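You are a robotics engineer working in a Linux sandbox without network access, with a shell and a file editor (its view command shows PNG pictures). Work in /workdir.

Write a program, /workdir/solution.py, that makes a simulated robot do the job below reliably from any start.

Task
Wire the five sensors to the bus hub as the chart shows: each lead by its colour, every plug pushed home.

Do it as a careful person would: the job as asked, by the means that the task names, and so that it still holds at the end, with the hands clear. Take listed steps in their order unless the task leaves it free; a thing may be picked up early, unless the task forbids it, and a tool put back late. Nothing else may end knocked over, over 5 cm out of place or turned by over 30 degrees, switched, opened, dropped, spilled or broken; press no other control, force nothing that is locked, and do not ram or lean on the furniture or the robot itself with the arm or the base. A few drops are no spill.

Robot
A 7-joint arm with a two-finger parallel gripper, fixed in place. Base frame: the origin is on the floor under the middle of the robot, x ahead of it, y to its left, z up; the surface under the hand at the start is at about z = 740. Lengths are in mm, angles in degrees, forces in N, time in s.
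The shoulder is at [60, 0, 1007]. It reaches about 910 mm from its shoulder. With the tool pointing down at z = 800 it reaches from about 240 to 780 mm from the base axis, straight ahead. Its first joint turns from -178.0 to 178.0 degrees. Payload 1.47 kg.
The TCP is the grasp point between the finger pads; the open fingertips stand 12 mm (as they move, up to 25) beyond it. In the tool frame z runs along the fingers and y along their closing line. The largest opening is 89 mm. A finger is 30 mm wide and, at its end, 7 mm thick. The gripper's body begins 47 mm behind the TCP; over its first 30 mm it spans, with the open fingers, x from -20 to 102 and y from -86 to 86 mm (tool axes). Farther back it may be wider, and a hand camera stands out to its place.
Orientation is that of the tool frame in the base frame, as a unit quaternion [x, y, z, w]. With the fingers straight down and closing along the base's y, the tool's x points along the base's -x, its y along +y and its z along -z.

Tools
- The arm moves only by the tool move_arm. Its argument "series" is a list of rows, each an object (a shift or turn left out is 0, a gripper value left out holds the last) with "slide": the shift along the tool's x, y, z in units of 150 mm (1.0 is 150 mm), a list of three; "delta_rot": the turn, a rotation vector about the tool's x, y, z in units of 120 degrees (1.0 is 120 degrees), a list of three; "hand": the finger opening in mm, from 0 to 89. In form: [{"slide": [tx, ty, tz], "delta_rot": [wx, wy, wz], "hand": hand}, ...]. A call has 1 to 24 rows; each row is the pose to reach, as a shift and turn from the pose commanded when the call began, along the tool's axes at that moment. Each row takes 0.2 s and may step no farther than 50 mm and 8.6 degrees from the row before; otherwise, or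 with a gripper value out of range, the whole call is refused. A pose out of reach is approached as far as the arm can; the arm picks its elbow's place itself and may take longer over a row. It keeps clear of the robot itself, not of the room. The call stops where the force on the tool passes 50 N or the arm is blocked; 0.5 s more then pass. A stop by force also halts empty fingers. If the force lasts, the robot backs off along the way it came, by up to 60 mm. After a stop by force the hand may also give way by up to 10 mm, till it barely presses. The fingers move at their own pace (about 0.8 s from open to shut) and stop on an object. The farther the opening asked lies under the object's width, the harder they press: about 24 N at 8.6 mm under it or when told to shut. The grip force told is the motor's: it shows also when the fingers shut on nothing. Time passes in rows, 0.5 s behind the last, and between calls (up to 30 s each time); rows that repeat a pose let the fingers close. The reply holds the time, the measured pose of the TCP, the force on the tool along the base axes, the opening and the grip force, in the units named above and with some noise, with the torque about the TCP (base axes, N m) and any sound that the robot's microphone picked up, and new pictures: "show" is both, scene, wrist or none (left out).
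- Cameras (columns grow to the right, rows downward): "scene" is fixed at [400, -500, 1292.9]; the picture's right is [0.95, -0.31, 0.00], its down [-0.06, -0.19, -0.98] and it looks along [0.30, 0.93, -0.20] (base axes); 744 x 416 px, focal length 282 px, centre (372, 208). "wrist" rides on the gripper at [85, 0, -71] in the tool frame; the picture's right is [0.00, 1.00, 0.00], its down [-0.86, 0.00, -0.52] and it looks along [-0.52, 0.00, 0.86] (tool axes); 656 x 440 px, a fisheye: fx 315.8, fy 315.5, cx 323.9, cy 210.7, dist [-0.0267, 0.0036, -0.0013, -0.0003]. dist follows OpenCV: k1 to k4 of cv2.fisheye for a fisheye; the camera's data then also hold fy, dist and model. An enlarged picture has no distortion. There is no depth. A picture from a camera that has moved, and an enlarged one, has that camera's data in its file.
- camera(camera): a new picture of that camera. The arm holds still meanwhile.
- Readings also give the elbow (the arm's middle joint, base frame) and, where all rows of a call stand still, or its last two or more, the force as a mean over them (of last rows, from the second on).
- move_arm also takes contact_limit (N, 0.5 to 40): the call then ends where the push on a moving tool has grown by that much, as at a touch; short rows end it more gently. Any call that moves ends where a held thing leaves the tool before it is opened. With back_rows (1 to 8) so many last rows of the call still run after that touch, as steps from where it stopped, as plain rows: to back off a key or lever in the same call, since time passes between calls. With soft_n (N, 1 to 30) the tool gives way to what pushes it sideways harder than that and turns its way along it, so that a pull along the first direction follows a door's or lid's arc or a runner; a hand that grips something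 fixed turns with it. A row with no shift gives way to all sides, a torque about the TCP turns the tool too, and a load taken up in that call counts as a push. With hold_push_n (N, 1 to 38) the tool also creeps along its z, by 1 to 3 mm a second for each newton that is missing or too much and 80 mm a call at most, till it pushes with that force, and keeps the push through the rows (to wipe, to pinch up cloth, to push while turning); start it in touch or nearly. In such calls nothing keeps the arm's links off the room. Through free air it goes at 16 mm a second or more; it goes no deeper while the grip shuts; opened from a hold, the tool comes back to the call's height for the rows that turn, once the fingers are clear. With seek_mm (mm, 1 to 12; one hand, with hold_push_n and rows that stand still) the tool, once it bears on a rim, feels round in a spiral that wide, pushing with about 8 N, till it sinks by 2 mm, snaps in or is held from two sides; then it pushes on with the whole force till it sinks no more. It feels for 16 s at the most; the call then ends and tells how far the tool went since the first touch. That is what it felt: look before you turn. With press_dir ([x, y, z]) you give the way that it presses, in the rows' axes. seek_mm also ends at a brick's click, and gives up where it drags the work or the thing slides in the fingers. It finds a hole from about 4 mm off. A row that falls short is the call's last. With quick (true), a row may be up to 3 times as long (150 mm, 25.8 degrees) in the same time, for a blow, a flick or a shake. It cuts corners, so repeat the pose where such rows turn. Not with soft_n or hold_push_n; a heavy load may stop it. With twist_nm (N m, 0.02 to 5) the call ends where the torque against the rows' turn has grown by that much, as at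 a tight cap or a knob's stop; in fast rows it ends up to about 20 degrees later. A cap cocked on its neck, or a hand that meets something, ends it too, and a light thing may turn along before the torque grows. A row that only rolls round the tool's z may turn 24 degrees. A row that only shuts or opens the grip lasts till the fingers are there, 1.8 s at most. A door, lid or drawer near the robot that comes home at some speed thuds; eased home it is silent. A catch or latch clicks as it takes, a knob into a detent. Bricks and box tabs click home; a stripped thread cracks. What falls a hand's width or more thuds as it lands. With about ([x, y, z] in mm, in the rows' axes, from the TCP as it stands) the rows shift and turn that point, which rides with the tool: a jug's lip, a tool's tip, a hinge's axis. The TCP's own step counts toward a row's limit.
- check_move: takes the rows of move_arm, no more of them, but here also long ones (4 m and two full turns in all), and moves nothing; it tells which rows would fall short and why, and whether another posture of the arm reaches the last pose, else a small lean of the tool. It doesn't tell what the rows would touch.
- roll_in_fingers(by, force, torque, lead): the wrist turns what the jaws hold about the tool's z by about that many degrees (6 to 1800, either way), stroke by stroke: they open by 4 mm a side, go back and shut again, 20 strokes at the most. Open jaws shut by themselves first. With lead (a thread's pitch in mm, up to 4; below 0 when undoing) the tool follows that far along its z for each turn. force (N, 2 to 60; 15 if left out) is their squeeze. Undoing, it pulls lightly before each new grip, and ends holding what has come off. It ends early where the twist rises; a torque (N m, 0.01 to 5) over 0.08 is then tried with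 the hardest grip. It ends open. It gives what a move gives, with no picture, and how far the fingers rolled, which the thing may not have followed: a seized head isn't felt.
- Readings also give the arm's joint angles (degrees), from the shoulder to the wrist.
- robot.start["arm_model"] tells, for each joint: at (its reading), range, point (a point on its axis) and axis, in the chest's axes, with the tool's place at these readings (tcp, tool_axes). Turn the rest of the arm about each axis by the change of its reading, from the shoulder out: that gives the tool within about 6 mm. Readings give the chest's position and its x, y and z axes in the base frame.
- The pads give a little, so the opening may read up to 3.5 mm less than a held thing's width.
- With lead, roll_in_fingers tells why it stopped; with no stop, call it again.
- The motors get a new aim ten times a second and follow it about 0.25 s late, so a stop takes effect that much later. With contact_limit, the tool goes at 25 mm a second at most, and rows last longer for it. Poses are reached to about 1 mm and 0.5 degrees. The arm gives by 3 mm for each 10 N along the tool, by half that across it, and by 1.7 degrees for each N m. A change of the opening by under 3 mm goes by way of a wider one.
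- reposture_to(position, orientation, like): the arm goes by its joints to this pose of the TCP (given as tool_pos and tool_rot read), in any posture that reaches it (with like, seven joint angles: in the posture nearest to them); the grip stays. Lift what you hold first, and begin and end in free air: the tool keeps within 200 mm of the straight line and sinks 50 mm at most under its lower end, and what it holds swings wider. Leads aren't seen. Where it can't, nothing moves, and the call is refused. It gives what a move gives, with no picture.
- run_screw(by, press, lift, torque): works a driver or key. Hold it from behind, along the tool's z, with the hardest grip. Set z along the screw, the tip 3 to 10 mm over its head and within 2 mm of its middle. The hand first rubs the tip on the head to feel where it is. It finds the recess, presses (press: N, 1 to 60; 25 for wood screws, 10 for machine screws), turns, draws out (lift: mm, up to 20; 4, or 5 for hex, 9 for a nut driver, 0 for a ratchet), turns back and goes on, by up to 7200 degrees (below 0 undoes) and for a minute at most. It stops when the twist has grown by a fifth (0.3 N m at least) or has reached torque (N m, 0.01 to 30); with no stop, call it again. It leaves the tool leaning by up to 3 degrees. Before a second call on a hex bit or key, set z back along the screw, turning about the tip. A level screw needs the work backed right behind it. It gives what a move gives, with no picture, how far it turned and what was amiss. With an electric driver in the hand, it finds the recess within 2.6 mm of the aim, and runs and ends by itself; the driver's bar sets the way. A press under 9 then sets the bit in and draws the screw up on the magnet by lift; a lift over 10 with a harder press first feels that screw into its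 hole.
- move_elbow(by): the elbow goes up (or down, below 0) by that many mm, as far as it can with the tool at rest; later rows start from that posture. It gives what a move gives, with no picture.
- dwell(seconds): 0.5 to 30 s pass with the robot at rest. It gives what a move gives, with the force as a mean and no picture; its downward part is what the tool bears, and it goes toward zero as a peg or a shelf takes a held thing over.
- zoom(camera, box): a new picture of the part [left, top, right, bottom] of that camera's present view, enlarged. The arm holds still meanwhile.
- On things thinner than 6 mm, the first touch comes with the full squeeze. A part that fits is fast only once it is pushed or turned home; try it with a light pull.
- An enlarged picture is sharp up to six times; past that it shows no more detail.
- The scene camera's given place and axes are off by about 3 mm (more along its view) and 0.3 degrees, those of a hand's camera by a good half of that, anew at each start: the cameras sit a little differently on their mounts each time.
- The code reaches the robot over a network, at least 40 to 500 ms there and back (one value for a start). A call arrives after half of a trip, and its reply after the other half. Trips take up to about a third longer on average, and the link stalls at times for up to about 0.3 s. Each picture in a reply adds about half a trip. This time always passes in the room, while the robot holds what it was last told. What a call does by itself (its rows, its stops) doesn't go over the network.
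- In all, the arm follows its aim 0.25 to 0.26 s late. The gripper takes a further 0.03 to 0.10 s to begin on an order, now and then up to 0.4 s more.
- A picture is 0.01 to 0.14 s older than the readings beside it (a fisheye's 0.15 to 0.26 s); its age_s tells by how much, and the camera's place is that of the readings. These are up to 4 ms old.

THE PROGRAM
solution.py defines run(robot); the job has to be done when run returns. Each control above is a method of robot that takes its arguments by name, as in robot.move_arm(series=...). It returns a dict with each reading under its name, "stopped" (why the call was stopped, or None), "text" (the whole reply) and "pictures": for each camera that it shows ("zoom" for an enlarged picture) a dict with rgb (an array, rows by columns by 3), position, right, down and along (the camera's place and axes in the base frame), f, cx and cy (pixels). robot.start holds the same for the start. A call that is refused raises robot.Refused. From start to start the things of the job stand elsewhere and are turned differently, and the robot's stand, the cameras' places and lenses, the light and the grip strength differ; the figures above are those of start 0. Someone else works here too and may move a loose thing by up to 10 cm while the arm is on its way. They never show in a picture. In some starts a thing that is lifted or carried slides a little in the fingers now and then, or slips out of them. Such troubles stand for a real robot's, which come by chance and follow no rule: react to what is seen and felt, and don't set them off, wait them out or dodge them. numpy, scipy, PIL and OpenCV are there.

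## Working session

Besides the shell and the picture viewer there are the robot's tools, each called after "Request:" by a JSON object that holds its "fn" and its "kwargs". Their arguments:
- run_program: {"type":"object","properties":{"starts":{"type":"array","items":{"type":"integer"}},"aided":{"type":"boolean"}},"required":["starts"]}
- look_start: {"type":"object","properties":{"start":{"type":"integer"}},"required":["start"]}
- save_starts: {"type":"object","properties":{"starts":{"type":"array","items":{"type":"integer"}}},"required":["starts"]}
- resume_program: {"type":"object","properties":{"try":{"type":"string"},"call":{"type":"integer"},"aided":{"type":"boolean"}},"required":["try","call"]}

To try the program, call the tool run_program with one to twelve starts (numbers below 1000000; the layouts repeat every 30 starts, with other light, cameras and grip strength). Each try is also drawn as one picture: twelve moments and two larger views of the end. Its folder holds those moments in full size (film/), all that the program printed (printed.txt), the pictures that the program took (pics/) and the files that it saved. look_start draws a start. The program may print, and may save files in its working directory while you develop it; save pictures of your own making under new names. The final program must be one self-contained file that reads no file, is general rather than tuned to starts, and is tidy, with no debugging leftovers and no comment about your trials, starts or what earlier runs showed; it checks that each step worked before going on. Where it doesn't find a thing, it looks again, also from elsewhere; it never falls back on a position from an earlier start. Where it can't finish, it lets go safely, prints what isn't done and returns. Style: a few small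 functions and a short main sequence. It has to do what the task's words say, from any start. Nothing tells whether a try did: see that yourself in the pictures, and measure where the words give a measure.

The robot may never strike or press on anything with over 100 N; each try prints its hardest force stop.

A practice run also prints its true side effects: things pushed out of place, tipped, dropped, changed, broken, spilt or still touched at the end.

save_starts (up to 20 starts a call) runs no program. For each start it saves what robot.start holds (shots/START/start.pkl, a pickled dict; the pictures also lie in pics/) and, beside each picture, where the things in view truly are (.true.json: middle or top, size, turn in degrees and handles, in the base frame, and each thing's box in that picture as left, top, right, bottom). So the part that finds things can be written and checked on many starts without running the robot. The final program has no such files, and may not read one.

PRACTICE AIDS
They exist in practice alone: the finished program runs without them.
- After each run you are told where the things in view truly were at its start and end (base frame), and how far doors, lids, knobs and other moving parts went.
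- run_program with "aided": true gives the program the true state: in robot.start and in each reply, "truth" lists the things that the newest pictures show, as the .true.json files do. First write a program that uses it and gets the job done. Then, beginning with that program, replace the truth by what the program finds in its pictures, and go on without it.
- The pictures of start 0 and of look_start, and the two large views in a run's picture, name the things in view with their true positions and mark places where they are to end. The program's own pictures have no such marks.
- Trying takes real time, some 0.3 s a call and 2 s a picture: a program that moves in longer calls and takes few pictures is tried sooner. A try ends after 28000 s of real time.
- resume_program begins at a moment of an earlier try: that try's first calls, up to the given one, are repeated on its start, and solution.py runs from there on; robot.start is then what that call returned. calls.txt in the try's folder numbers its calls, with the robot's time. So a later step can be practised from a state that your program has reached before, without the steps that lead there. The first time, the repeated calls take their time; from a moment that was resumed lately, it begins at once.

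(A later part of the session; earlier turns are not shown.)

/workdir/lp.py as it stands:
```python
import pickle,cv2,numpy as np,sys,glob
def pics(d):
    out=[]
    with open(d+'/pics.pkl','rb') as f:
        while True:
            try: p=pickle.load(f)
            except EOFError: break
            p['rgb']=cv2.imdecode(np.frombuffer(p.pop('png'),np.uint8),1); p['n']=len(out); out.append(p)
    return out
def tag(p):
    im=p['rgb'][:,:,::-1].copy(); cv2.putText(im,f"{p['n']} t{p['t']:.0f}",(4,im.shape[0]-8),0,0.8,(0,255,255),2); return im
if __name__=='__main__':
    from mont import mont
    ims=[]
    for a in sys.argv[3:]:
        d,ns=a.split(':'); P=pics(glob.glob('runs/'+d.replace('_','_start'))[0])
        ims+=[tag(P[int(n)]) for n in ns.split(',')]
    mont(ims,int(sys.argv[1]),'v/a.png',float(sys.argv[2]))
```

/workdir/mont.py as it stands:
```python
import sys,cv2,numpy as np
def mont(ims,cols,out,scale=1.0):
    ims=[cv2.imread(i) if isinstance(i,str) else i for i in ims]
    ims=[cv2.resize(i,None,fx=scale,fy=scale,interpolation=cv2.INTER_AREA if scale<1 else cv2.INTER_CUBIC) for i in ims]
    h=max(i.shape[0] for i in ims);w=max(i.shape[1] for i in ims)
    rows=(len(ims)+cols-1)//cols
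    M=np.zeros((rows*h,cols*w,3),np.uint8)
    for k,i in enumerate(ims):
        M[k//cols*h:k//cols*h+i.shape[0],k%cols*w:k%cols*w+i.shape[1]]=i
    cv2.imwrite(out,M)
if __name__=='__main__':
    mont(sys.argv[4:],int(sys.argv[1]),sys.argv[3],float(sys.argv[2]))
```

```bash
cd /workdir && cat src/70_hand.py src/80_job.py src/00_dbg.py
```

```text
# ---------------------------------------------------------------- handling a plug

CARRY_HEIGHT = 68.0


class Grip:
    """How the hand holds a plug: camera ahead of the pin, the fingertips leaning forward by pitch,
    so far back from the body's front and so high over its underside."""

    def __init__(self, pitch, back, height):
        self.pitch = pitch
        sin, cos = np.sin(np.radians(pitch)), np.cos(np.radians(pitch))
        self.back = FINGER_REACH * sin + FINGER_HALF * cos + back
        self.above = FINGER_REACH * cos + FINGER_HALF * sin + height - BODY_WIDTH / 2

    def pose(self, front, heading):
        """The tool's pose for a plug whose body's front is at front."""
        return front - self.back * ahead(heading) + self.above * UP, tool_axes(heading + 180, -self.pitch)

    def front(self, arm):
        """Where the held plug's front is."""
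        return arm.pos + self.back * ahead(heading_of(arm.axes[:, 1]) + 90) - self.above * UP


def reaching_grip(places, back=3.0, height=2.0):
    """The most upright grip with which the arm reaches all of the (front, heading) places."""
    for pitch in (5, 10, 15, 20):
        grip = Grip(pitch, back, height)
        if all(stretch(*grip.pose(front + 40 * UP, heading)) < 700 for front, heading in places):
            break
    return grip


def holds_plug(arm):
    return abs(arm.opening - BODY_WIDTH) < 1.8


def reach_down(arm, grip, front, heading, opening):
    """Lower the fingers on both sides of a thing until they are there or touch; how high they stay."""
    pos, axes = grip.pose(front, heading)
    arm.go(pos + 50 * UP, axes, hand=opening)
    arm.settle(pos + 50 * UP, axes, within=1)
    if arm.go(pos + 16 * UP, axes, step=5, contact_limit=4):
        arm.settle(pos + 16 * UP, axes, within=0.8)
        arm.go(pos, axes, step=3, contact_limit=4)
    dbg('down', arm.pos - pos)  #DBG
    return arm.pos[2] - pos[2]


def take(arm, grip, front, heading, opening, leeway):
    """Grip a plug, if the fingers get to within leeway of their place; the grip is set to how it is held."""
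    if reach_down(arm, grip, front, heading, opening) > leeway:
        return False
    arm.grip(0)
    miss = front - grip.front(arm)
    grip.back, grip.above = grip.back + miss @ ahead(heading), grip.above - miss[2]
    dbg('shut', arm.opening)  #DBG
    return holds_plug(arm)


def let_go(arm, opening=AJAR):
    if arm.opening < BODY_WIDTH + 5:
        arm.grip(opening)
    arm.go(arm.pos + 60 * UP, step=20)
    if abs(arm.opening - AJAR) > 2:
        arm.grip(AJAR)


def carry(arm, rail, grip, front, heading):
    """Lift the plug over the others and bring it over a place; false if it is lost or held back."""
    for place, axes in ((grip.front(arm), arm.axes), (front, grip.pose(front, heading)[1])):
        pos = grip.pose(place + (CARRY_HEIGHT - rail.local(place)[2]) * UP, heading_of(axes[:, 1]) + 90)[0]
        if not arm.go(pos, axes, step=25, contact_limit=7):
            return False
    arm.settle(pos, axes, within=1)
    return holds_plug(arm)


def lay_down(arm, rail, grip):
    """Lower the held plug where it is until it lies on the bench or on what is there."""
    drop = (BODY_WIDTH / 2 - rail.local(grip.front(arm))[2]) * UP
    pos = arm.pos + drop
    if arm.go(pos + 12 * UP, step=5, contact_limit=5):
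        arm.go(pos, step=3, contact_limit=4)
    return holds_plug(arm)


def push_home(arm, rail, grip, port):
    """Push the held plug into its socket until it snaps. It feels for the hole if need be,
    and lets a plug that jams aslant settle in the socket before it grips again."""
    def gap():
        return rail.local(grip.front(arm))[1]

    arm.heard = ""
    for attempt in range(3):
        if attempt:
            arm.grip(BODY_WIDTH + 4)
            arm.go(*grip.pose(rail.port(port) - gap() * rail.inward, rail.heading))
            arm.grip(0)
        if holds_plug(arm) and gap() < PIN_LENGTH - 4.5:
            arm.go(arm.pos + (gap() + 10) * rail.inward, step=3, contact_limit=16)
        if holds_plug(arm) and "snap" not in arm.heard:
            arm.note(arm.robot.move_arm(series=[{}] * 3, hold_push_n=18, seek_mm=5,
                                        press_dir=(arm.axes.T @ rail.inward).tolist()))
            dbg('seek')  #DBG
        arm.go(arm.pos + 0.15 * (arm.force @ rail.inward) * rail.inward)
        dbg('pushed', rail.local(grip.front(arm)), arm.heard)  #DBG
        if "snap" in arm.heard or not holds_plug(arm) or gap() > PIN_LENGTH - 5:
            break
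    return "snap" in arm.heard


def plug_in(arm, rail, grip, port):
    """Lower the held plug before its port and push it home; if it does not snap in, it is drawn out again."""
    def pose(gap):
        return grip.pose(rail.port(port) - gap * rail.inward, rail.heading)

    for gap, step in ((PIN_LENGTH + 18, 5), (PIN_LENGTH + 11, 5), (PIN_LENGTH + 5, 5), (5, 3)):
        free = arm.go(*pose(gap), step=step, contact_limit=6)
        if not free and gap < PIN_LENGTH + 18:
            break
    dbg('stage1', rail.local(grip.front(arm)) - [PORTS[port], 0, PORT_HEIGHT])  #DBG
    if push_home(arm, rail, grip, port):
        return True
    if holds_plug(arm):
        arm.go(arm.pos - 32 * rail.inward, step=5)
    return False


def in_the_way(cam, clutter, middle, heading, opening):
    """How much clutter (square mm) lies between and under fingers that come down at a place."""
    xs = np.arange(-opening / 2 - 15, opening / 2 + 15.1)
    shown = sample(cam, clutter, grid(middle, rightward(heading), ahead(heading), xs, np.arange(-16, 17.0)))
    return (shown * np.where(abs(xs) <= opening / 2 + 8, 1, 0.3)).sum()


def look_down_on(arm, rail, colour, plug):
    """From straight above a plug: the picture, the plug, its cable and all else; None if it isn't there."""
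    axes = tool_axes(plug.heading + 180, -10)
    arm.travel(plug.middle + 200 * UP - axes @ CAMERA_MOUNT, axes)
    cam = arm.look()
    shown = colour_maps(cam, 200)[colour]
    along, out, _ = rail.local(plug.middle)
    seen = loose_plugs(cam, shown, rail, (along - 20, along + 20, out - 20, out + 20), 0.5)
    seen = [other for other in seen if np.linalg.norm(other.middle - plug.middle) < 10]
    if not seen:
        return None
    plug, clutter = seen[0], edge_map(cam)
    cable = trace_cable(cam, shown, plug, 12)
    paint_out(cam, clutter, plug.middle, plug.heading, (BODY_LENGTH + 6, BODY_WIDTH + 5, BODY_WIDTH))
    paint_out(cam, clutter, plug.middle, plug.heading, (BODY_LENGTH + 2 * PIN_LENGTH + 6, 12, 4))
    for point, heading in cable:
        paint_out(cam, clutter, point, heading, (14, 10, 4))
    return cam, plug, cable, clutter


def tug_free(arm, rail, cam, plug, cable, clutter, attempt):
    """Draw a plug that the fingers can't get at to a clear place, by its cable."""
    def trouble(shift):
        place = plug.middle + shift
        return (in_the_way(cam, clutter, place, plug.heading, AJAR + 10) + 0.3 * np.linalg.norm(shift)
                + 0.3 * in_the_way(cam, clutter, place - shift / 2, plug.heading, 0) + 10 * max(45 - rail.local(place)[1], 0))

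    shift = min((side * rightward(plug.heading) - back * ahead(plug.heading)
                 for side in (-45, -25, 0, 25, 45) for back in (0, 25, 50) if side or back > 25), key=trouble)
    costs = [in_the_way(cam, clutter, point, heading, NARROW) + 6 * step for step, (point, heading) in enumerate(cable)]
    point, heading = cable[1 + np.argsort(costs[1:])[3 * attempt % 9]]
    front = point + FINGER_HALF * ahead(heading) + 2 * UP
    dbg('tug', np.array(costs).round(), rail.local(plug.middle + shift))  #DBG
    if reach_down(arm, reaching_grip([(front, heading)], 0, -1.5), front, heading, NARROW) < 15:
        arm.go(arm.pos + 0.7 * UP)
        arm.grip(0)
        if arm.go(arm.pos + 5 * UP, step=5, contact_limit=4):
            arm.go(arm.pos + 1.15 * shift, step=5, contact_limit=4)
    let_go(arm, NARROW)

# ---------------------------------------------------------------- the job

class Job:
    """What is known of the ten plugs, by (lead, end)."""

    def __init__(self, rail, chart):
        self.rail, self.chart = rail, np.array(chart)
        self.ports = np.array([[PORTS[port] + 1j * SEATED_OUT for port in ports] for ports in chart])
        self.seated = np.zeros(self.ports.shape, bool)
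        self.laid = np.zeros(self.ports.shape)
        self.misses = np.zeros(self.ports.shape, int)
        self.loose = {}

    def ends(self):
        """The plugs' places for the planner; one that isn't seen is left out by counting as in its port."""
        ends = self.ports.copy()
        for key, plug in self.loose.items():
            ends[key] = complex(*self.rail.local(plug.middle)[:2])
        return ends

    def undone(self):
        return [f"{COLOURS[lead]} to {self.chart[lead, end]}" for lead, end in np.argwhere(~self.seated)]


def survey(arm, job):
    """Find the loose plugs, from further places as long as one is missing or doubtful."""
    rail, wanted = job.rail, (~job.seated).sum(1)
    found = [[] for _ in COLOURS]
    for count, (along, out, turn) in enumerate(SURVEY_VIEWS):
        cam = view_from(arm, rail, along, out, 260, turn, -5)
        maps = colour_maps(cam, 330)
        for lead in np.flatnonzero(wanted):
            shown = maps[COLOURS[lead]]
            for port in job.chart[lead, job.seated[lead]]:
                paint_out(cam, shown, rail.port(port) - SEATED_OUT * rail.inward, rail.heading, (44, 15, 15))
            found[lead] = distinct(found[lead] + loose_plugs(cam, shown, rail, (max(along - 280, -400), min(along + 280, 440), 8, 290), 1.0))
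        if count and all(sum(plug.score > 0.8 for plug in plugs) >= number for plugs, number in zip(found, wanted)):
            break
    job.loose = {}
    for lead, plugs in enumerate(found):
        plugs = sorted(plugs[:wanted[lead]], key=lambda plug: plug.middle @ rail.along)
        job.loose.update({(lead, end): plug for end, plug in zip(np.flatnonzero(~job.seated[lead]), plugs)})
    dbg('SEEN', count + 1, ' '.join(f"{COLOURS[l][:3]}({rail.local(p.middle)[0]:.0f},{rail.local(p.middle)[1]:.0f},{wrap(p.heading - rail.heading):.0f}|{p.score:.2f})" for (l, e), p in job.loose.items()))  #DBG


def rest_pose(job, lead, end, goal):
    """A plug's front and heading at a rest: turned a little the way that its cable will draw it."""
    span = goal - job.ends()[lead, 1 - end]
    heading = job.rail.heading - np.sign(span.real) * np.interp(abs(span), (120, 320), (0, 25))
    return job.rail.at(goal.real, goal.imag, BODY_WIDTH / 2) + BODY_LENGTH / 2 * ahead(heading), heading


def rest_near(job, lead, end, place):
    """The best rest for a plug that is now at a place."""
    ends = job.ends()
    ends[lead, end] = place
    return RESTS[np.argmin(move_cost(ends[None], job.laid[None], lead, end, RESTS)[0] + abs(RESTS - place) / 60)]


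def move_plug(arm, job, lead, end, goal):
    """Take a loose plug to its port or to a rest; true if it got there."""
    rail, port, to_port = job.rail, job.chart[lead, end], goal == job.ports[lead, end]
    sight = look_down_on(arm, rail, COLOURS[lead], job.loose[lead, end])
    if sight is None:
        dbg('not there')  #DBG
        return False
    cam, plug, cable, clutter = sight
    trouble, opening, back = min((in_the_way(cam, clutter, plug.middle - (1 + back) * ahead(plug.heading), plug.heading, opening)
                                  + 2 * back + AJAR - opening, opening, back)
                                 for opening in (AJAR, NARROW + 2) for back in (3, 7, 11))
    dbg('trouble', trouble, opening, back, 'score', plug.score, 'at', rail.local(plug.middle)[:2], wrap(plug.heading - rail.heading))  #DBG
    job.misses[lead, end] += 1
    if trouble > 30 and job.misses[lead, end] % 2 == 0:
        tug_free(arm, rail, *sight, job.misses[lead, end] // 2 - 1)
        return False
    source = plug.middle + BODY_LENGTH / 2 * ahead(plug.heading), plug.heading
    target = rest_pose(job, lead, end, goal)
    if to_port:
        target = rail.port(port) - (PIN_LENGTH + 18) * rail.inward, rail.heading
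    height = 2.0 if trouble < 40 else 4.5
    grip, done = reaching_grip([source, target], back, height), False
    if take(arm, grip, *source, opening, 8 - height):
        if carry(arm, rail, grip, *target):
            job.laid = relaid(job.ends()[None], job.laid[None], lead)[0]
            done = plug_in(arm, rail, grip, port) if to_port else lay_down(arm, rail, grip)
            source = rest_pose(job, lead, end, rest_near(job, lead, end, goal + 40j))
        if not done and holds_plug(arm):
            carry(arm, rail, grip, *source)
            lay_down(arm, rail, grip)
    let_go(arm, max(opening, NARROW + 4))
    if done:
        job.seated[lead, end], job.misses[lead, end] = to_port, 0
    return done


def check_port(arm, job, lead, end):
    """Whether a port has its plug, home. One that stands out, or is in doubt, is gripped and pushed."""
    rail, port = job.rail, job.chart[lead, end]
    cam = view_from(arm, rail, PORTS[port], 95, 135, 180, -10)
    gap = plug_at_port(cam, colour_maps(cam, 190)[COLOURS[lead]], rail, port)
    if gap is None and not job.seated[lead, end]:
        return False
    if gap is not None and gap < 1.5 and job.seated[lead, end]:
        return True
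    front = rail.port(port) - (gap or 0) * rail.inward
    grip = reaching_grip([(front, rail.heading)], 6)
    home = take(arm, grip, front, rail.heading, AJAR, 4) and (
        push_home(arm, rail, grip, port) or rail.local(grip.front(arm))[1] < 0.5)
    let_go(arm)
    return home


def wire_up(arm, job):
    plan, expected = [], job.ports
    for _ in range(MOST_MOVES):
        if job.misses.sum() > 6: return  #DBG
        if job.seated.all():
            for key in np.ndindex(job.ports.shape):
                job.seated[key] = check_port(arm, job, *key)
            if job.seated.all():
                return
        survey(arm, job)
        if len(job.loose) != np.sum(~job.seated):
            for key in np.ndindex(job.ports.shape):
                if not job.seated[key[0]].all():
                    job.seated[key] = check_port(arm, job, *key)
            survey(arm, job)
        if not plan or abs(job.ends() - expected).max() > 25:
            plan = plan_moves(job.ends(), job.laid, job.ports)
        expected = job.ends()
        if plan and plan[0][:2] in job.loose:
            lead, end, expected[lead, end] = plan[0]
            dbg('=====', COLOURS[lead], end, plan[0][2])  #DBG
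            plan = plan[1:] if move_plug(arm, job, *plan[0]) else []
            dbg('done', bool(plan))  #DBG
        else:
            plan = []


def run(robot):
    robot = Spy(robot)  #DBG
    arm = Arm(robot)
    rail = find_rail(arm)
    arm.dbg_rail = rail and (rail.origin, rail.heading)  #DBG
    chart = rail and read_chart(arm, rail)
    if not chart:
        print("Not done: no lead is plugged in, as the", "chart can't be read." if rail else "rail isn't found.")
        return
    job = Job(rail, chart)
    arm.grip(AJAR)
    wire_up(arm, job)
    arm.go(arm.pos + 80 * UP)
    print("Not done: " + ", ".join(job.undone()) if job.undone() else "All ten plugs are home.")
import pickle, time
_LOG = open('log.txt', 'w'); _PICS = []; _T = [0.0]
def dbg(*a):
    print(f'{_T[0]:.0f}', *[np.round(x, 2).tolist() if isinstance(x, (np.ndarray, float, np.floating)) else x for x in a], file=_LOG, flush=True)
def dbg_reply(arm):
    r = arm.reply; _T[0] = r['t']
    ex = [l for l in r['text'].split('\n') if l.split(':')[0] not in ('t', 'tool_pos', 'tool_rot', 'ft_force', 'ft_torque', 'opening', 'grasp_force', 'joint angles', 'elbow', 'chest position', 'chest axes', 'mean force') and not l.startswith('joints')]
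    print('      .', r['t'], r['tool_pos'], 'F', np.round(arm.force, 1).tolist(), 'o', r['opening'], 'q', np.round(r['joint angles']).astype(int).tolist(), [e[:110] for e in ex] or '', file=_LOG, flush=True)
def dbg_pic(arm, cam):
    n = len(_PICS); _PICS.append(0)
    arm.truth = getattr(arm.robot, 'truth', None)
    d = {k: v for k, v in cam.items() if k != 'rgb'}
    d.update(png=cv2.imencode('.png', cam['rgb'])[1].tobytes(), pos=arm.pos, axes=arm.axes, opening=arm.opening, truth=arm.truth, t=_T[0], rail=getattr(arm, 'dbg_rail', None))
    with open('pics.pkl', 'ab') as f: pickle.dump(d, f)
    dbg('pic', n, cam.get('model', 'zoom'))
    cam['n'] = n
    return cam
class Spy:
    def __init__(s, r): s._r = r; s.start = r.start; s.Refused = r.Refused; s.truth = r.start.get('truth'); s.calls = 0
    def __getattr__(s, n):
        def f(**k):
            s.calls += 1
            o = getattr(s._r, n)(**k)
            if 'truth' in o: s.truth = o['truth']
            return o
        return f
```

```bash
cd /workdir && cat lg.py ortho.py lib.py; ls runs | tail -20; python lg.py 014_95:0:1200 | cut -c1-220 | head -150
```

```text
import sys,re
def show(d,lo=0,hi=1e9,full=False):
    out='';last=None;t=0
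    for l in open(d+'/log.txt'):
        l=l.rstrip()
        if l.startswith('      .'):
            m=re.search(r"\] (\[['\"].*)$",l)
            e=m.group(1) if m else ''
            if e!=last and e and lo<=t<=hi:
                for k,w in (('pop','POP'),('left the tool','SLIP'),('out of reach','REACH'),('blocked','BLOCK'),('passed','FORCE'),('thud','THUD'),('short','SHORT')):
                    if k in e: out+=' <'+w+'>'
                if 'changed by as much' in e: out+='^'
            last=e; continue
        t,_,r=l.partition(' '); t=float(t)
        if not lo<=t<=hi: continue
        if r.startswith('pic '):
            out=re.sub(r' #\d+$','',out)+' #'+r.split()[1]; continue
        if r.startswith('SEEN'):
            if full: out+='\n   '+r
            continue
        r=r.replace(', ',',')
        if r.startswith('trouble'):
            w=r.split(); r=f'@{re.sub(r"[.]\d+","",w[7])}{float(w[8]):.0f}'+(f' T{float(w[1]):.0f}/{w[2][:2]}/{w[3]}' if float(w[1])>15 else '')+(f' sc{float(w[5]):.2f}' if float(w[5])<0.85 else '')
        elif r.startswith('down'):
            v=eval(r[5:]); r=f'dn{v[2]:.1f}' if abs(v[2])>1.2 else ''
        elif r.startswith('shut'): r='' if abs(float(r[5:])-12)<0.6 else r
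        elif r.startswith('stage1'):
            v=eval(r[7:]); r=f's1 {v[1]:.0f}' if v[1]>8 else ''
        elif r.startswith('pushed'):
            v=eval(r.split()[1]); r=('snap' if 'snap' in r else 'NOSNAP')+(f'{v[1]:.0f}' if abs(v[1]+1)>2 else '')
        elif r.startswith('port '):
            w=r.split(); r=f'{w[1]}:{float(w[4]):.1f}'+(f'(sc{float(w[2]):.2f},{float(w[3]):.1f})' if float(w[2])<0.85 or abs(float(w[3]))>1.5 else '')
        elif r.startswith('tug'): r='TUG'+re.sub(r'[.]\d+','',r[3:])
        elif r.startswith(('done','spot','wires')): r=''
        r=re.sub(r'(\.\d\d)\d+',r'\1',r)
        if r.startswith('plan'): out+=f'\n{t:.0f} '+(r if full else ' '.join(r.split()[:3]))
        elif r.startswith('====='):
            w=r.split(); g=complex(w[3]); out+=f"\n{t:.0f} {w[1][:3]}{'LR'[int(w[2])]}"+(f'>{g.real:.0f},{g.imag:.0f}' if g.imag!=14 else '')
        elif r: out+=' '+r
    print(d[5:],out if full else out.replace('\n',' | '))
for d in sys.argv[1:]:
    if d!='-f':
        d,*r=d.split(':'); show('runs/'+d.replace('_','_start'),*map(float,r),full='-f' in sys.argv)
# ortho.py cols scale run:lo:hi  -> fused top views of survey pairs
import sys
from lib import *
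from mont import mont
def fuse(P,n,h=6):
    rail=Rail(*P[n]['rail']); pts=grid(rail.at(0,0,h),rail.along,-rail.inward,np.arange(-330,390.),np.arange(-10,300.))
    a,b=[sample(p,p['rgb'],pts) for p in P[n:n+2]]
    a[:,365:]=b[:,365:]
    a=np.ascontiguousarray(a[:,:,::-1]); cv2.putText(a,f"{n} t{P[n+1]['t']:.0f}",(4,300),0,1.1,(0,0,255),2); return a
if __name__=='__main__':
    ims=[]
    for a in sys.argv[3:]:
        d,lo,hi=a.split(':'); P=pics('runs/'+d.replace('_','_start'))
        loc=lambda p:Rail(*p['rail']).local(p['pos'])
        ims+=[fuse(P,i) for i in range(len(P)-1) if P[i]['rail'] and abs(loc(P[i])-[-110,150,260]).max()<8 and abs(loc(P[i+1])-[180,150,260]).max()<8 and float(lo)<=P[i+1]['t']<=float(hi)]
    mont(ims,int(sys.argv[1]),'v/a.png',float(sys.argv[2]))
import glob,numpy as np
def dbg(*a): 
    if VERBOSE: print(*a)
VERBOSE=False
def dbg_reply(a): pass
def dbg_pic(a,c): return c
for _f in sorted(glob.glob('/workdir/src/[1-8]*.py')): exec(compile(open(_f).read(),_f,'exec'))
from lp import pics
009_start43
010_start33
011_start33
012_start60
012_start61
012_start63
012_start66
012_start72
012_start73
012_start84
012_start86
013_start73
014_start108
014_start114
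014_start116
014_start93
014_start94
014_start95
014_start97
014_start99
014_start95  #7 rail [370.93,598.04,772.56,45.06,0.47,1.05,0.8,0.05,-0.14,0.04] 56 56 rms 0.15 #11 | 52 plan 22.4 14 | 52 blaL>0,105 #12 @[-9,37]-6 #14 | 109 plan 22.0 13 | 109 redL #15 @[-80,160]12 T56/17/3 dn-1.6^ snap
```

```bash
cd /workdir && python lg.py 014_95; python ortho.py 4 0.56 014_95:0:900
```

```text
014_start95  #7 rail [370.93,598.04,772.56,45.06,0.47,1.05,0.8,0.05,-0.14,0.04] 56 56 rms 0.15 #11 | 52 plan 22.4 14 | 52 blaL>0,105 #12 @[-9,37]-6 #14 | 109 plan 22.0 13 | 109 redL #15 @[-80,160]12 T56/17/3 dn-1.6^ snap #17 | 174 plan 22.9 12 | 174 blaL>-110,105 #18 @[17,79]-53 T104/17/3 #20 | 229 greL>-110,52 #21 @[120,61]-15^ #23 | 281 greR #24 @[162,70]-46^ snap #26 | 334 blaR #27 @[11,108]-66 T129/17/3^ dn8.1 #29 | 364 plan 21.9 10 | 364 blaL>-50,105 #30 @[-114,90]37 T57/17/3 #32 | 412 blaR #33 @[24,105]-51 T85/17/3 TUG [75,30,12,35,114,250,334,397,348,247,209,260] [40,124,6]^ dn4.5 #35 | 446 plan 14.7 9 | 446 blaR #36 @[38,129]-59 T61/17/3 dn1.8^ s1 13 seek snap-4 #42 B:-0.5 #43 1:5.0(sc0.00,-0.0) #44 2:5.0(sc0.00,0.0) #45 D:5.0(sc0.00,-0.0) #46 A:5.0(sc0.00,0.0) #47 3:-1.0 #48 4:5.0(sc0.00,-0.0) #49 E:5.0(sc0.00,-0.0) #50 5:5.0(sc0.00,0.0) #51 C:0.5 #56 | 591 plan 26.6 8 | 591 greL>-110,52 #57 @[-49,54]73 sc0.66 #62 | 651 plan 19.5 8 | 651 blaL #63 @[-31,76]6 T140/17/3^ s1 10 seek NOSNAP1^ seek NOSNAP^ seek NOSNAP-4^ #68 | 790 plan 13.5 9 | 790 greL>-185,52 #69 @[-55,71]33^ #75 B:-0.5 #76 1:5.0(sc0.00,-0.0) #77 2:5.0(sc0.00,0.0) #78 D:5.0(sc0.00,-0.0) #79 A:5.0(sc0.00,0.0) #80 3:-1.0 #81 4:5.0(sc0.00,-0.0) #82 E:5.0(sc0.00,-0.0) #83 5:5.0(sc0.00,0.0) #84 C:0.5 #89 | 920 plan 20.6 9 | 920 bluR>50,52 #90 @[-216,67]7 #96 B:-0.5 #97 1:5.0(sc0.00,-0.0) #98 2:5.0(sc0.00,0.0) #99 D:5.0(sc0.00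,-0.0) #100 A:5.0(sc0.00,0.0) #101 3:-1.0 #102 4:5.0(sc0.00,-0.0) #103 E:5.0(sc0.00,-0.0) #104 5:5.0(sc0.00,0.0) #105 C:1.0 #110 | 1059 greL #111 @[-139,71]45 T68/22/3 sc0.78^^ #117 B:-2.0 #118 1:5.0(sc0.00,-0.0) #119 2:5.0(sc0.00,0.0) #120 D:5.0(sc0.00,-0.0) #121 A:5.0(sc0.00,0.0) #122 3:-1.0 #123 4:5.0(sc0.00,-0.0) #124 E:5.0(sc0.00,-0.0) #125 5:5.0(sc0.00,0.0) #126 C:-0.0(sc0.76,-1.0) #131 | 1189 plan 27.3 8 | 1189 greL #132 @[-141,71]32 T49/17/3 TUG [168,167,122,101,103,107,109,128,138,142,238,424] [-120,58,6] dn1.7 #138 B:-1.5 #139 1:5.0(sc0.00,-0.0) #140 2:5.0(sc0.00,0.0) #141 D:5.0(sc0.00,-0.0) #142 A:5.0(sc0.00,0.0) #143 3:-1.0 #144 4:5.0(sc0.00,-0.0) #145 E:5.0(sc0.00,-0.0) #146 5:5.0(sc0.00,0.0) #147 C:-0.5(sc0.80,-0.5) #152 | 1316 plan 19.6 8 | 1316 greL #153 @[-122,58]23^ snap #159 B:-3.0 #160 1:5.0(sc0.00,-0.0) #161 2:5.0(sc0.00,0.0) #162 D:5.0(sc0.00,-0.0) #163 4:5.0(sc0.00,-0.0) #164 E:5.0(sc0.00,-0.0) #165 5:5.0(sc0.00,0.0) #166 C:-1.0(sc0.74,-1.5) #171 | 1444 plan 18.7 6 | 1444 bluR>110,52 #172 @[52,46]-41 T32/17/3 #178 B:-2.5 #179 1:5.0(sc0.00,-0.0) #180 2:5.0(sc0.00,0.0) #181 D:5.0(sc0.00,-0.0) #182 4:5.0(sc0.00,-0.0) #183 E:5.0(sc0.00,-0.0) #184 5:5.0(sc0.00,0.0) #185 C:-1.0(sc0.74,-0.5) #190 | 1560 bluL #191 @[-235,70]71^ snap #197 B:-2.5 #198 1:5.0(sc0.00,-0.0) #199 2:5.0(sc0.00,0.0) #200 D:5.0(sc0.00,-0.0) #201 4:-0.5 #202 E:5.0(sc0.00,-0.0) #203 5:5.0(sc0.00,0.0) #204 C:-0.5(sc0.74,-1.0) #209 | 1682 plan 14.0 4 | 1682 bluR #210 @[82,29]-8^ s1 13 seek NOSNAP5^ snap #216 B:-2.0 #217 1:5.0(sc0.00,-0.0) #218 2:5.0(sc0.00,0.0) #219 D:5.0(sc0.00,-0.0) #220 5:5.0(sc0.00,0.0) #221 C:-0.5(sc0.76,-1.0) #226 | 1810 blaL refused it found no way there; nothing moved #227 @[-22,76]-174 T163/17/11 sc0.80 TUG [121,205,278,336,389,456,534,604,646,644,660,762] [-72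,31,6]^ dn1.7^ #233 B:-2.0 #234 1:5.0(sc0.00,-0.0) #235 2:5.0(sc0.00,0.0) #236 D:5.0(sc0.00,-0.0) #237 5:5.0(sc0.00,0.0) #238 C:-0.5(sc0.73,-1.0) #243 | 1911 plan 14.6 3 | 1911 blaL #244 @[-32,61]-74 T221/17/3 sc0.77 shut 15.5 #250 B:-2.0 #251 1:5.0(sc0.00,-0.0) #252 2:5.0(sc0.00,0.0) #253 D:5.0(sc0.00,-0.0) #254 5:5.0(sc0.00,0.0) #255 C:-0.5(sc0.76,-1.0) #260 | 2001 plan 14.6 3 | 2001 blaL #261 @[-34,61]-74 T208/17/3 sc0.79 TUG [181,149,217,316,325,299,217,191,181,178,181,167] [-89,51,6]^ dn1.6 #267 B:-2.0 #268 1:5.0(sc0.00,-0.0) #269 2:5.0(sc0.00,0.0) #270 D:5.0(sc0.00,-0.0) #271 5:5.0(sc0.00,0.0) #272 C:-1.0(sc0.75,-1.0) #277 | 2098 plan 14.8 3 | 2098 blaL #278 @[-34,61]-73 T206/17/3 sc0.79 shut 15.7 #284 B:-2.0 #285 1:5.0(sc0.00,-0.0) #286 2:5.0(sc0.00,0.0) #287 D:5.0(sc0.00,-0.0) #288 5:5.0(sc0.00,0.0) #289 C:-0.5(sc0.72,-1.0) #294 | 2187 plan 14.8 3 | 2187 blaL #295 @[-34,63]-73 T210/17/3 sc0.78 TUG [185,165,237,315,315,284,177,155,149,160,187,187] [-89,53,6]^ dn1.6 #301 B:-2.0 #302 1:5.0(sc0.00,-0.0) #303 2:5.0(sc0.00,0.0) #304 D:5.0(sc0.00,-0.0) #305 5:5.0(sc0.00,0.0) #306 C:-0.5(sc0.74,-1.0) #311 | 2288 plan 14.7 3 | 2288 blaL #312 @[-34,62]-73 T203/17/3 sc0.80 shut 16.0
```

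View /workdir/v/a.png

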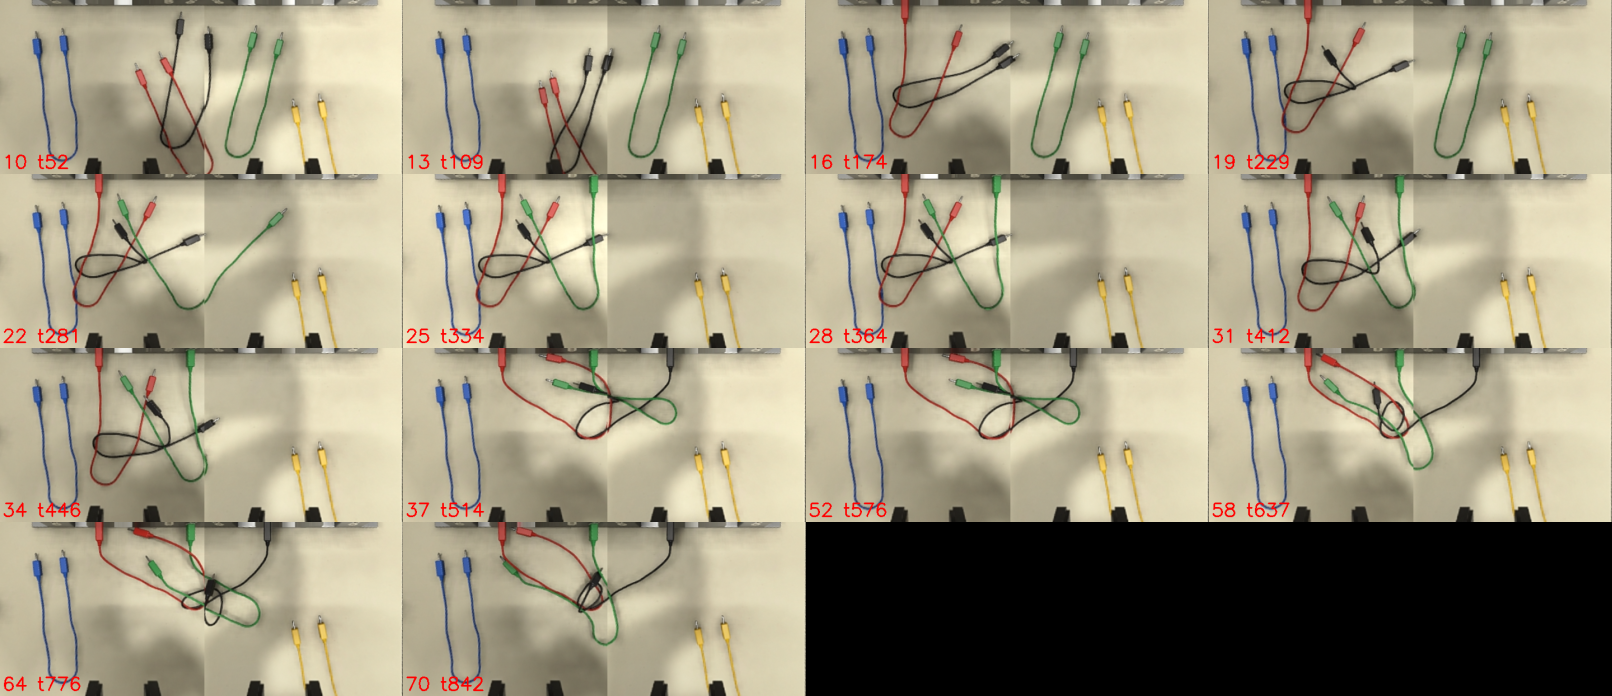

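```bash
cd /workdir && grep -n "passed\|blocked" runs/014_start94/log.txt | cut -c1-260; python lg.py 014_94 014_116; cat exbase.py ex8.py; ls runs/014_start116 runs/014_start116/film; cat lp.py mont.py
```

```text
495:      . 782.1 [441.4, 302.4, 779.4] F [0.1, -1.2, 0.2] o 2.9 q [43, 18, -4, 130, -3, 27, 30] ['stops so far: 1, the hardest at 50 N', 'stopped in row 2: the force on the tool passed its limit at 50 N (the readings are from after the stop); the c']
014_start94  #6 rail [440.78,456.49,772.35,45.03,0.39,0.44,-0.44,-0.08,0.07,-0.18] 55 55 rms 0.18 #10 | 62 plan 22.0 14 | 62 bluR>-110,105 #11 @[-162,114]10 #13 | 116 redL #14 @[-58,148]20 T39/17/3^ snap #16 | 166 redR #17 @[-1,116]-16 T30/17/3^ snap #19 | 218 greL>-110,52 #20 @[117,45]-3 #22 | 268 blaR>110,52 #23 @[39,38]-24 #25 | 313 blaL #26 @[-10,24]-35 sc0.78^^ snap1 #28 | 363 greR #29 @[158,44]-40^ snap #31 | 418 blaR #32 @[107,50]-37^ snap #34 | 467 yelL #35 @[268,46]-1^ s1 11 seek snap #37 | 528 plan 8.4 5 | 528 bluR>110,105 #38 @[-111,104]1 T112/17/3^ dn4.8 #40 | 556 plan 9.2 5 | 556 bluR>110,105 #41 @[-110,103]2 T124/17/3 TUG [90,119,134,128,78,43,38,49,66,83,97,150] [-153,154,6]^ dn1.9 #43 | 592 plan 10.5 5 | 592 bluR>110,105 #44 @[-142,160]-7^ #46 | 643 bluL #47 @[-200,122]57^ seek snap #49 | 718 yelR #50 @[269,54]-62^ snap #52 | 764 bluR #53 @[112,106]-34 T161/22/3 <FORCE> shut 2.9 #55 | 793 plan 5.5 2 | 793 bluR #56 @[119,107]-38 T130/22/3 TUG [121,89,71,77,179,260,267,327,347,313,353,384] [84,79,6]^ dn1.8 #58 | 827 plan 4.2 2 | 827 bluR #59 @[115,117]-64 T167/17/3^ s1 13 seek NOSNAP4^ snap #61 | 890 greL #62 @[-103,60]35^ snap #63 B:-0.5 #64 1:-0.5 #65 2:-0.5 #66 D:-1.0 #67 A:-1.5 #68 3:-1.0 #69 4:-1.0 #70 E:-1.0 #71 5:-0.5 #72 C:-0.0
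014_start116  #6 rail [370.37,525.83,772.83,45.13,1.94,-1.39,-0.88,-0.13,-0.19,0.09] 54 54 rms 0.16 #10 | 48 plan 25.1 15 | 48 yelL>50,52 #11 @[184,141]6 T76/17/3 #13 | 106 greR>185,105 #14 @[172,32]17 #16 | 150 yelR #17 @[243,142]-32^ snap #19 | 198 yelL>185,52 #20 @[55,60]26^ #22 | 242 greL>110,105 #23 @[125,46]1 #25 | 279 blaR #26 @[17,69]26^ snap #28 | 328 blaL #29 @[-25,88]36^ snap #31 | 375 redL #32 @[-129,96]16^ s1 11 seek snap #34 | 421 redR #35 @[-83,81]5^ snap #37 | 466 bluL #38 @[-273,26]-20^ snap #40 | 519 plan 15.7 6 | 519 greR>185,105 #41 @[197,72]-10 T178/17/3^ dn4.7 #43 | 544 plan 17.4 6 | 544 greR>185,105 #44 @[197,73]-10 T172/17/3 TUG [181,187,178,156,115,88,91,133,191,241,274,334] [212,126,6]^ dn1.4 #46 | 579 plan 10.6 6 | 579 greL>110,52 #47 @[108,102]1 #49 | 620 greL>-110,105 #50 @[110,51]1 #52 | 665 plan 21.5 4 | 665 greR #53 @[211,65]-24 T135/17/11^ snap #55 | 718 yelL #56 @[167,95]-62 T25/17/3^ snap #58 | 774 bluR #59 @[-190,43]65^ snap #61 | 837 plan 6.0 1 | 837 greL #62 @[-66,109]94 T127/17/3^ snap #63 B:-0.5 #64 1:-0.5 #65 2:-0.5 #66 D:0.5 #67 A:-3.0 #68 3:-1.0 #69 4:-0.5 #70 E:-0.0 #71 5:-0.5 #72 C:-0.0

def resume(robot,r,seated):
    arm=Arm(Spy(robot)); rail=Rail(r[:3],r[3]); arm.mount_error=np.array(r[4:]); arm.dbg_rail=(rail.origin,rail.heading)
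    job=Job(rail,[list(x) for x in ('B1','2D','A3','4E','5C')]); job.seated=np.isin(job.chart,list(seated))
    return arm,rail,job
def run(robot):
    arm,rail,job=resume(robot,[475.84,491.12,772.31,45.07,0.22,-1.85,1.78,0.17,-0.09,-0.02],'B1D5')
    survey(arm,job); dbg('=====','green',1,14j); print(move_plug(arm,job,2,1,job.ports[2,1])); print(check_port(arm,job,2,1))
runs/014_start116:
calls.txt
film
film.png
log.txt
pics
pics.pkl
printed.txt
solution.py

runs/014_start116/film:
00_0s.png
01_47s.png
02_88s.png
03_127s.png
04_165s.png
05_236s.png
06_296s.png
07_414s.png
08_511s.png
09_705s.png
10_830s.png
11_921s.png
import pickle,cv2,numpy as np,sys,glob
def pics(d):
    out=[]
    with open(d+'/pics.pkl','rb') as f:
        while True:
            try: p=pickle.load(f)
            except EOFError: break
            p['rgb']=cv2.imdecode(np.frombuffer(p.pop('png'),np.uint8),1); p['n']=len(out); out.append(p)
    return out
def tag(p):
    im=p['rgb'][:,:,::-1].copy(); cv2.putText(im,f"{p['n']} t{p['t']:.0f}",(4,im.shape[0]-8),0,0.8,(0,255,255),2); return im
if __name__=='__main__':
    from mont import mont
    ims=[]
    for a in sys.argv[3:]:
        d,ns=a.split(':'); P=pics(glob.glob('runs/'+d.replace('_','_start'))[0])
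        ims+=[tag(P[int(n)]) for n in ns.split(',')]
    mont(ims,int(sys.argv[1]),'v/a.png',float(sys.argv[2]))
import sys,cv2,numpy as np
def mont(ims,cols,out,scale=1.0):
    ims=[cv2.imread(i) if isinstance(i,str) else i for i in ims]
    ims=[cv2.resize(i,None,fx=scale,fy=scale,interpolation=cv2.INTER_AREA if scale<1 else cv2.INTER_CUBIC) for i in ims]
    h=max(i.shape[0] for i in ims);w=max(i.shape[1] for i in ims)
    rows=(len(ims)+cols-1)//cols
    M=np.zeros((rows*h,cols*w,3),np.uint8)
    for k,i in enumerate(ims):
        M[k//cols*h:k//cols*h+i.shape[0],k%cols*w:k%cols*w+i.shape[1]]=i
    cv2.imwrite(out,M)
if __name__=='__main__':
    mont(sys.argv[4:],int(sys.argv[1]),sys.argv[3],float(sys.argv[2]))
```

```bash
cd /workdir && sed -n 484,498p runs/014_start94/log.txt | cut -c1-230; python ortho.py 4 0.56 014_94:0:900; cp v/a.png v/b.png; python lp.py 2 1.0 014_116:65,67 014_94:53,59
```

```text
      . 767.5 [373.6, 286.9, 861.7] F [0.5, -0.9, -0.1] o 22.0 q [43, -4, 1, 143, -10, 33, 39] 
      . 768.9 [373.7, 287.0, 861.7] F [-0.1, -0.2, 0.1] o 22.0 q [43, -4, 1, 143, -10, 33, 39] 
769 pic 53 fisheye
769 trouble 160.91 22.0 3 score 0.9800000190734863 at [112.19, 106.65] -34.03
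      . 771.2 [437.1, 300.2, 821.1] F [0.0, 0.0, 0.3] o 22.0 q [40, 12, -1, 129, -4, 34, 32] 
      . 772.5 [439.0, 300.1, 820.8] F [1.0, 0.5, 0.2] o 22.0 q [40, 12, -1, 129, -4, 34, 31] 
      . 774.9 [440.8, 301.0, 785.8] F [-0.3, -0.5, 0.2] o 22.0 q [43, 18, -4, 129, -2, 29, 30] 
      . 776.2 [438.3, 301.2, 786.2] F [-0.4, -0.1, -0.7] o 22.0 q [43, 17, -4, 129, -2, 29, 30] 
      . 777.5 [438.3, 300.5, 786.5] F [0.1, 0.7, -0.3] o 22.0 q [44, 17, -4, 130, -3, 28, 31] 
      . 779.8 [439.5, 300.2, 771.2] F [0.1, 0.1, 1.2] o 22.0 q [43, 20, -4, 130, -3, 26, 30] 
780 down [0.69, -0.39, 0.63]
      . 782.1 [441.4, 302.4, 779.4] F [0.1, -1.2, 0.2] o 2.9 q [43, 18, -4, 130, -3, 27, 30] ['stops so far: 1, the hardest at 50 N', 'stopped in row 2: the force on the tool passed its limit at 50 N (the readings are from after t
782 shut 2.9
      . 783.6 [438.9, 300.5, 776.4] F [0.2, 0.3, 0.7] o 22.7 q [43, 19, -4, 130, -3, 27, 31] ['stops so far: 1, the hardest at 50 N']
      . 785.4 [440.3, 299.4, 836.6] F [-1.2, 0.0, -0.3] o 22.7 q [43, 11, -4, 129, -3, 36, 30] ['stops so far: 1, the hardest at 50 N']
```

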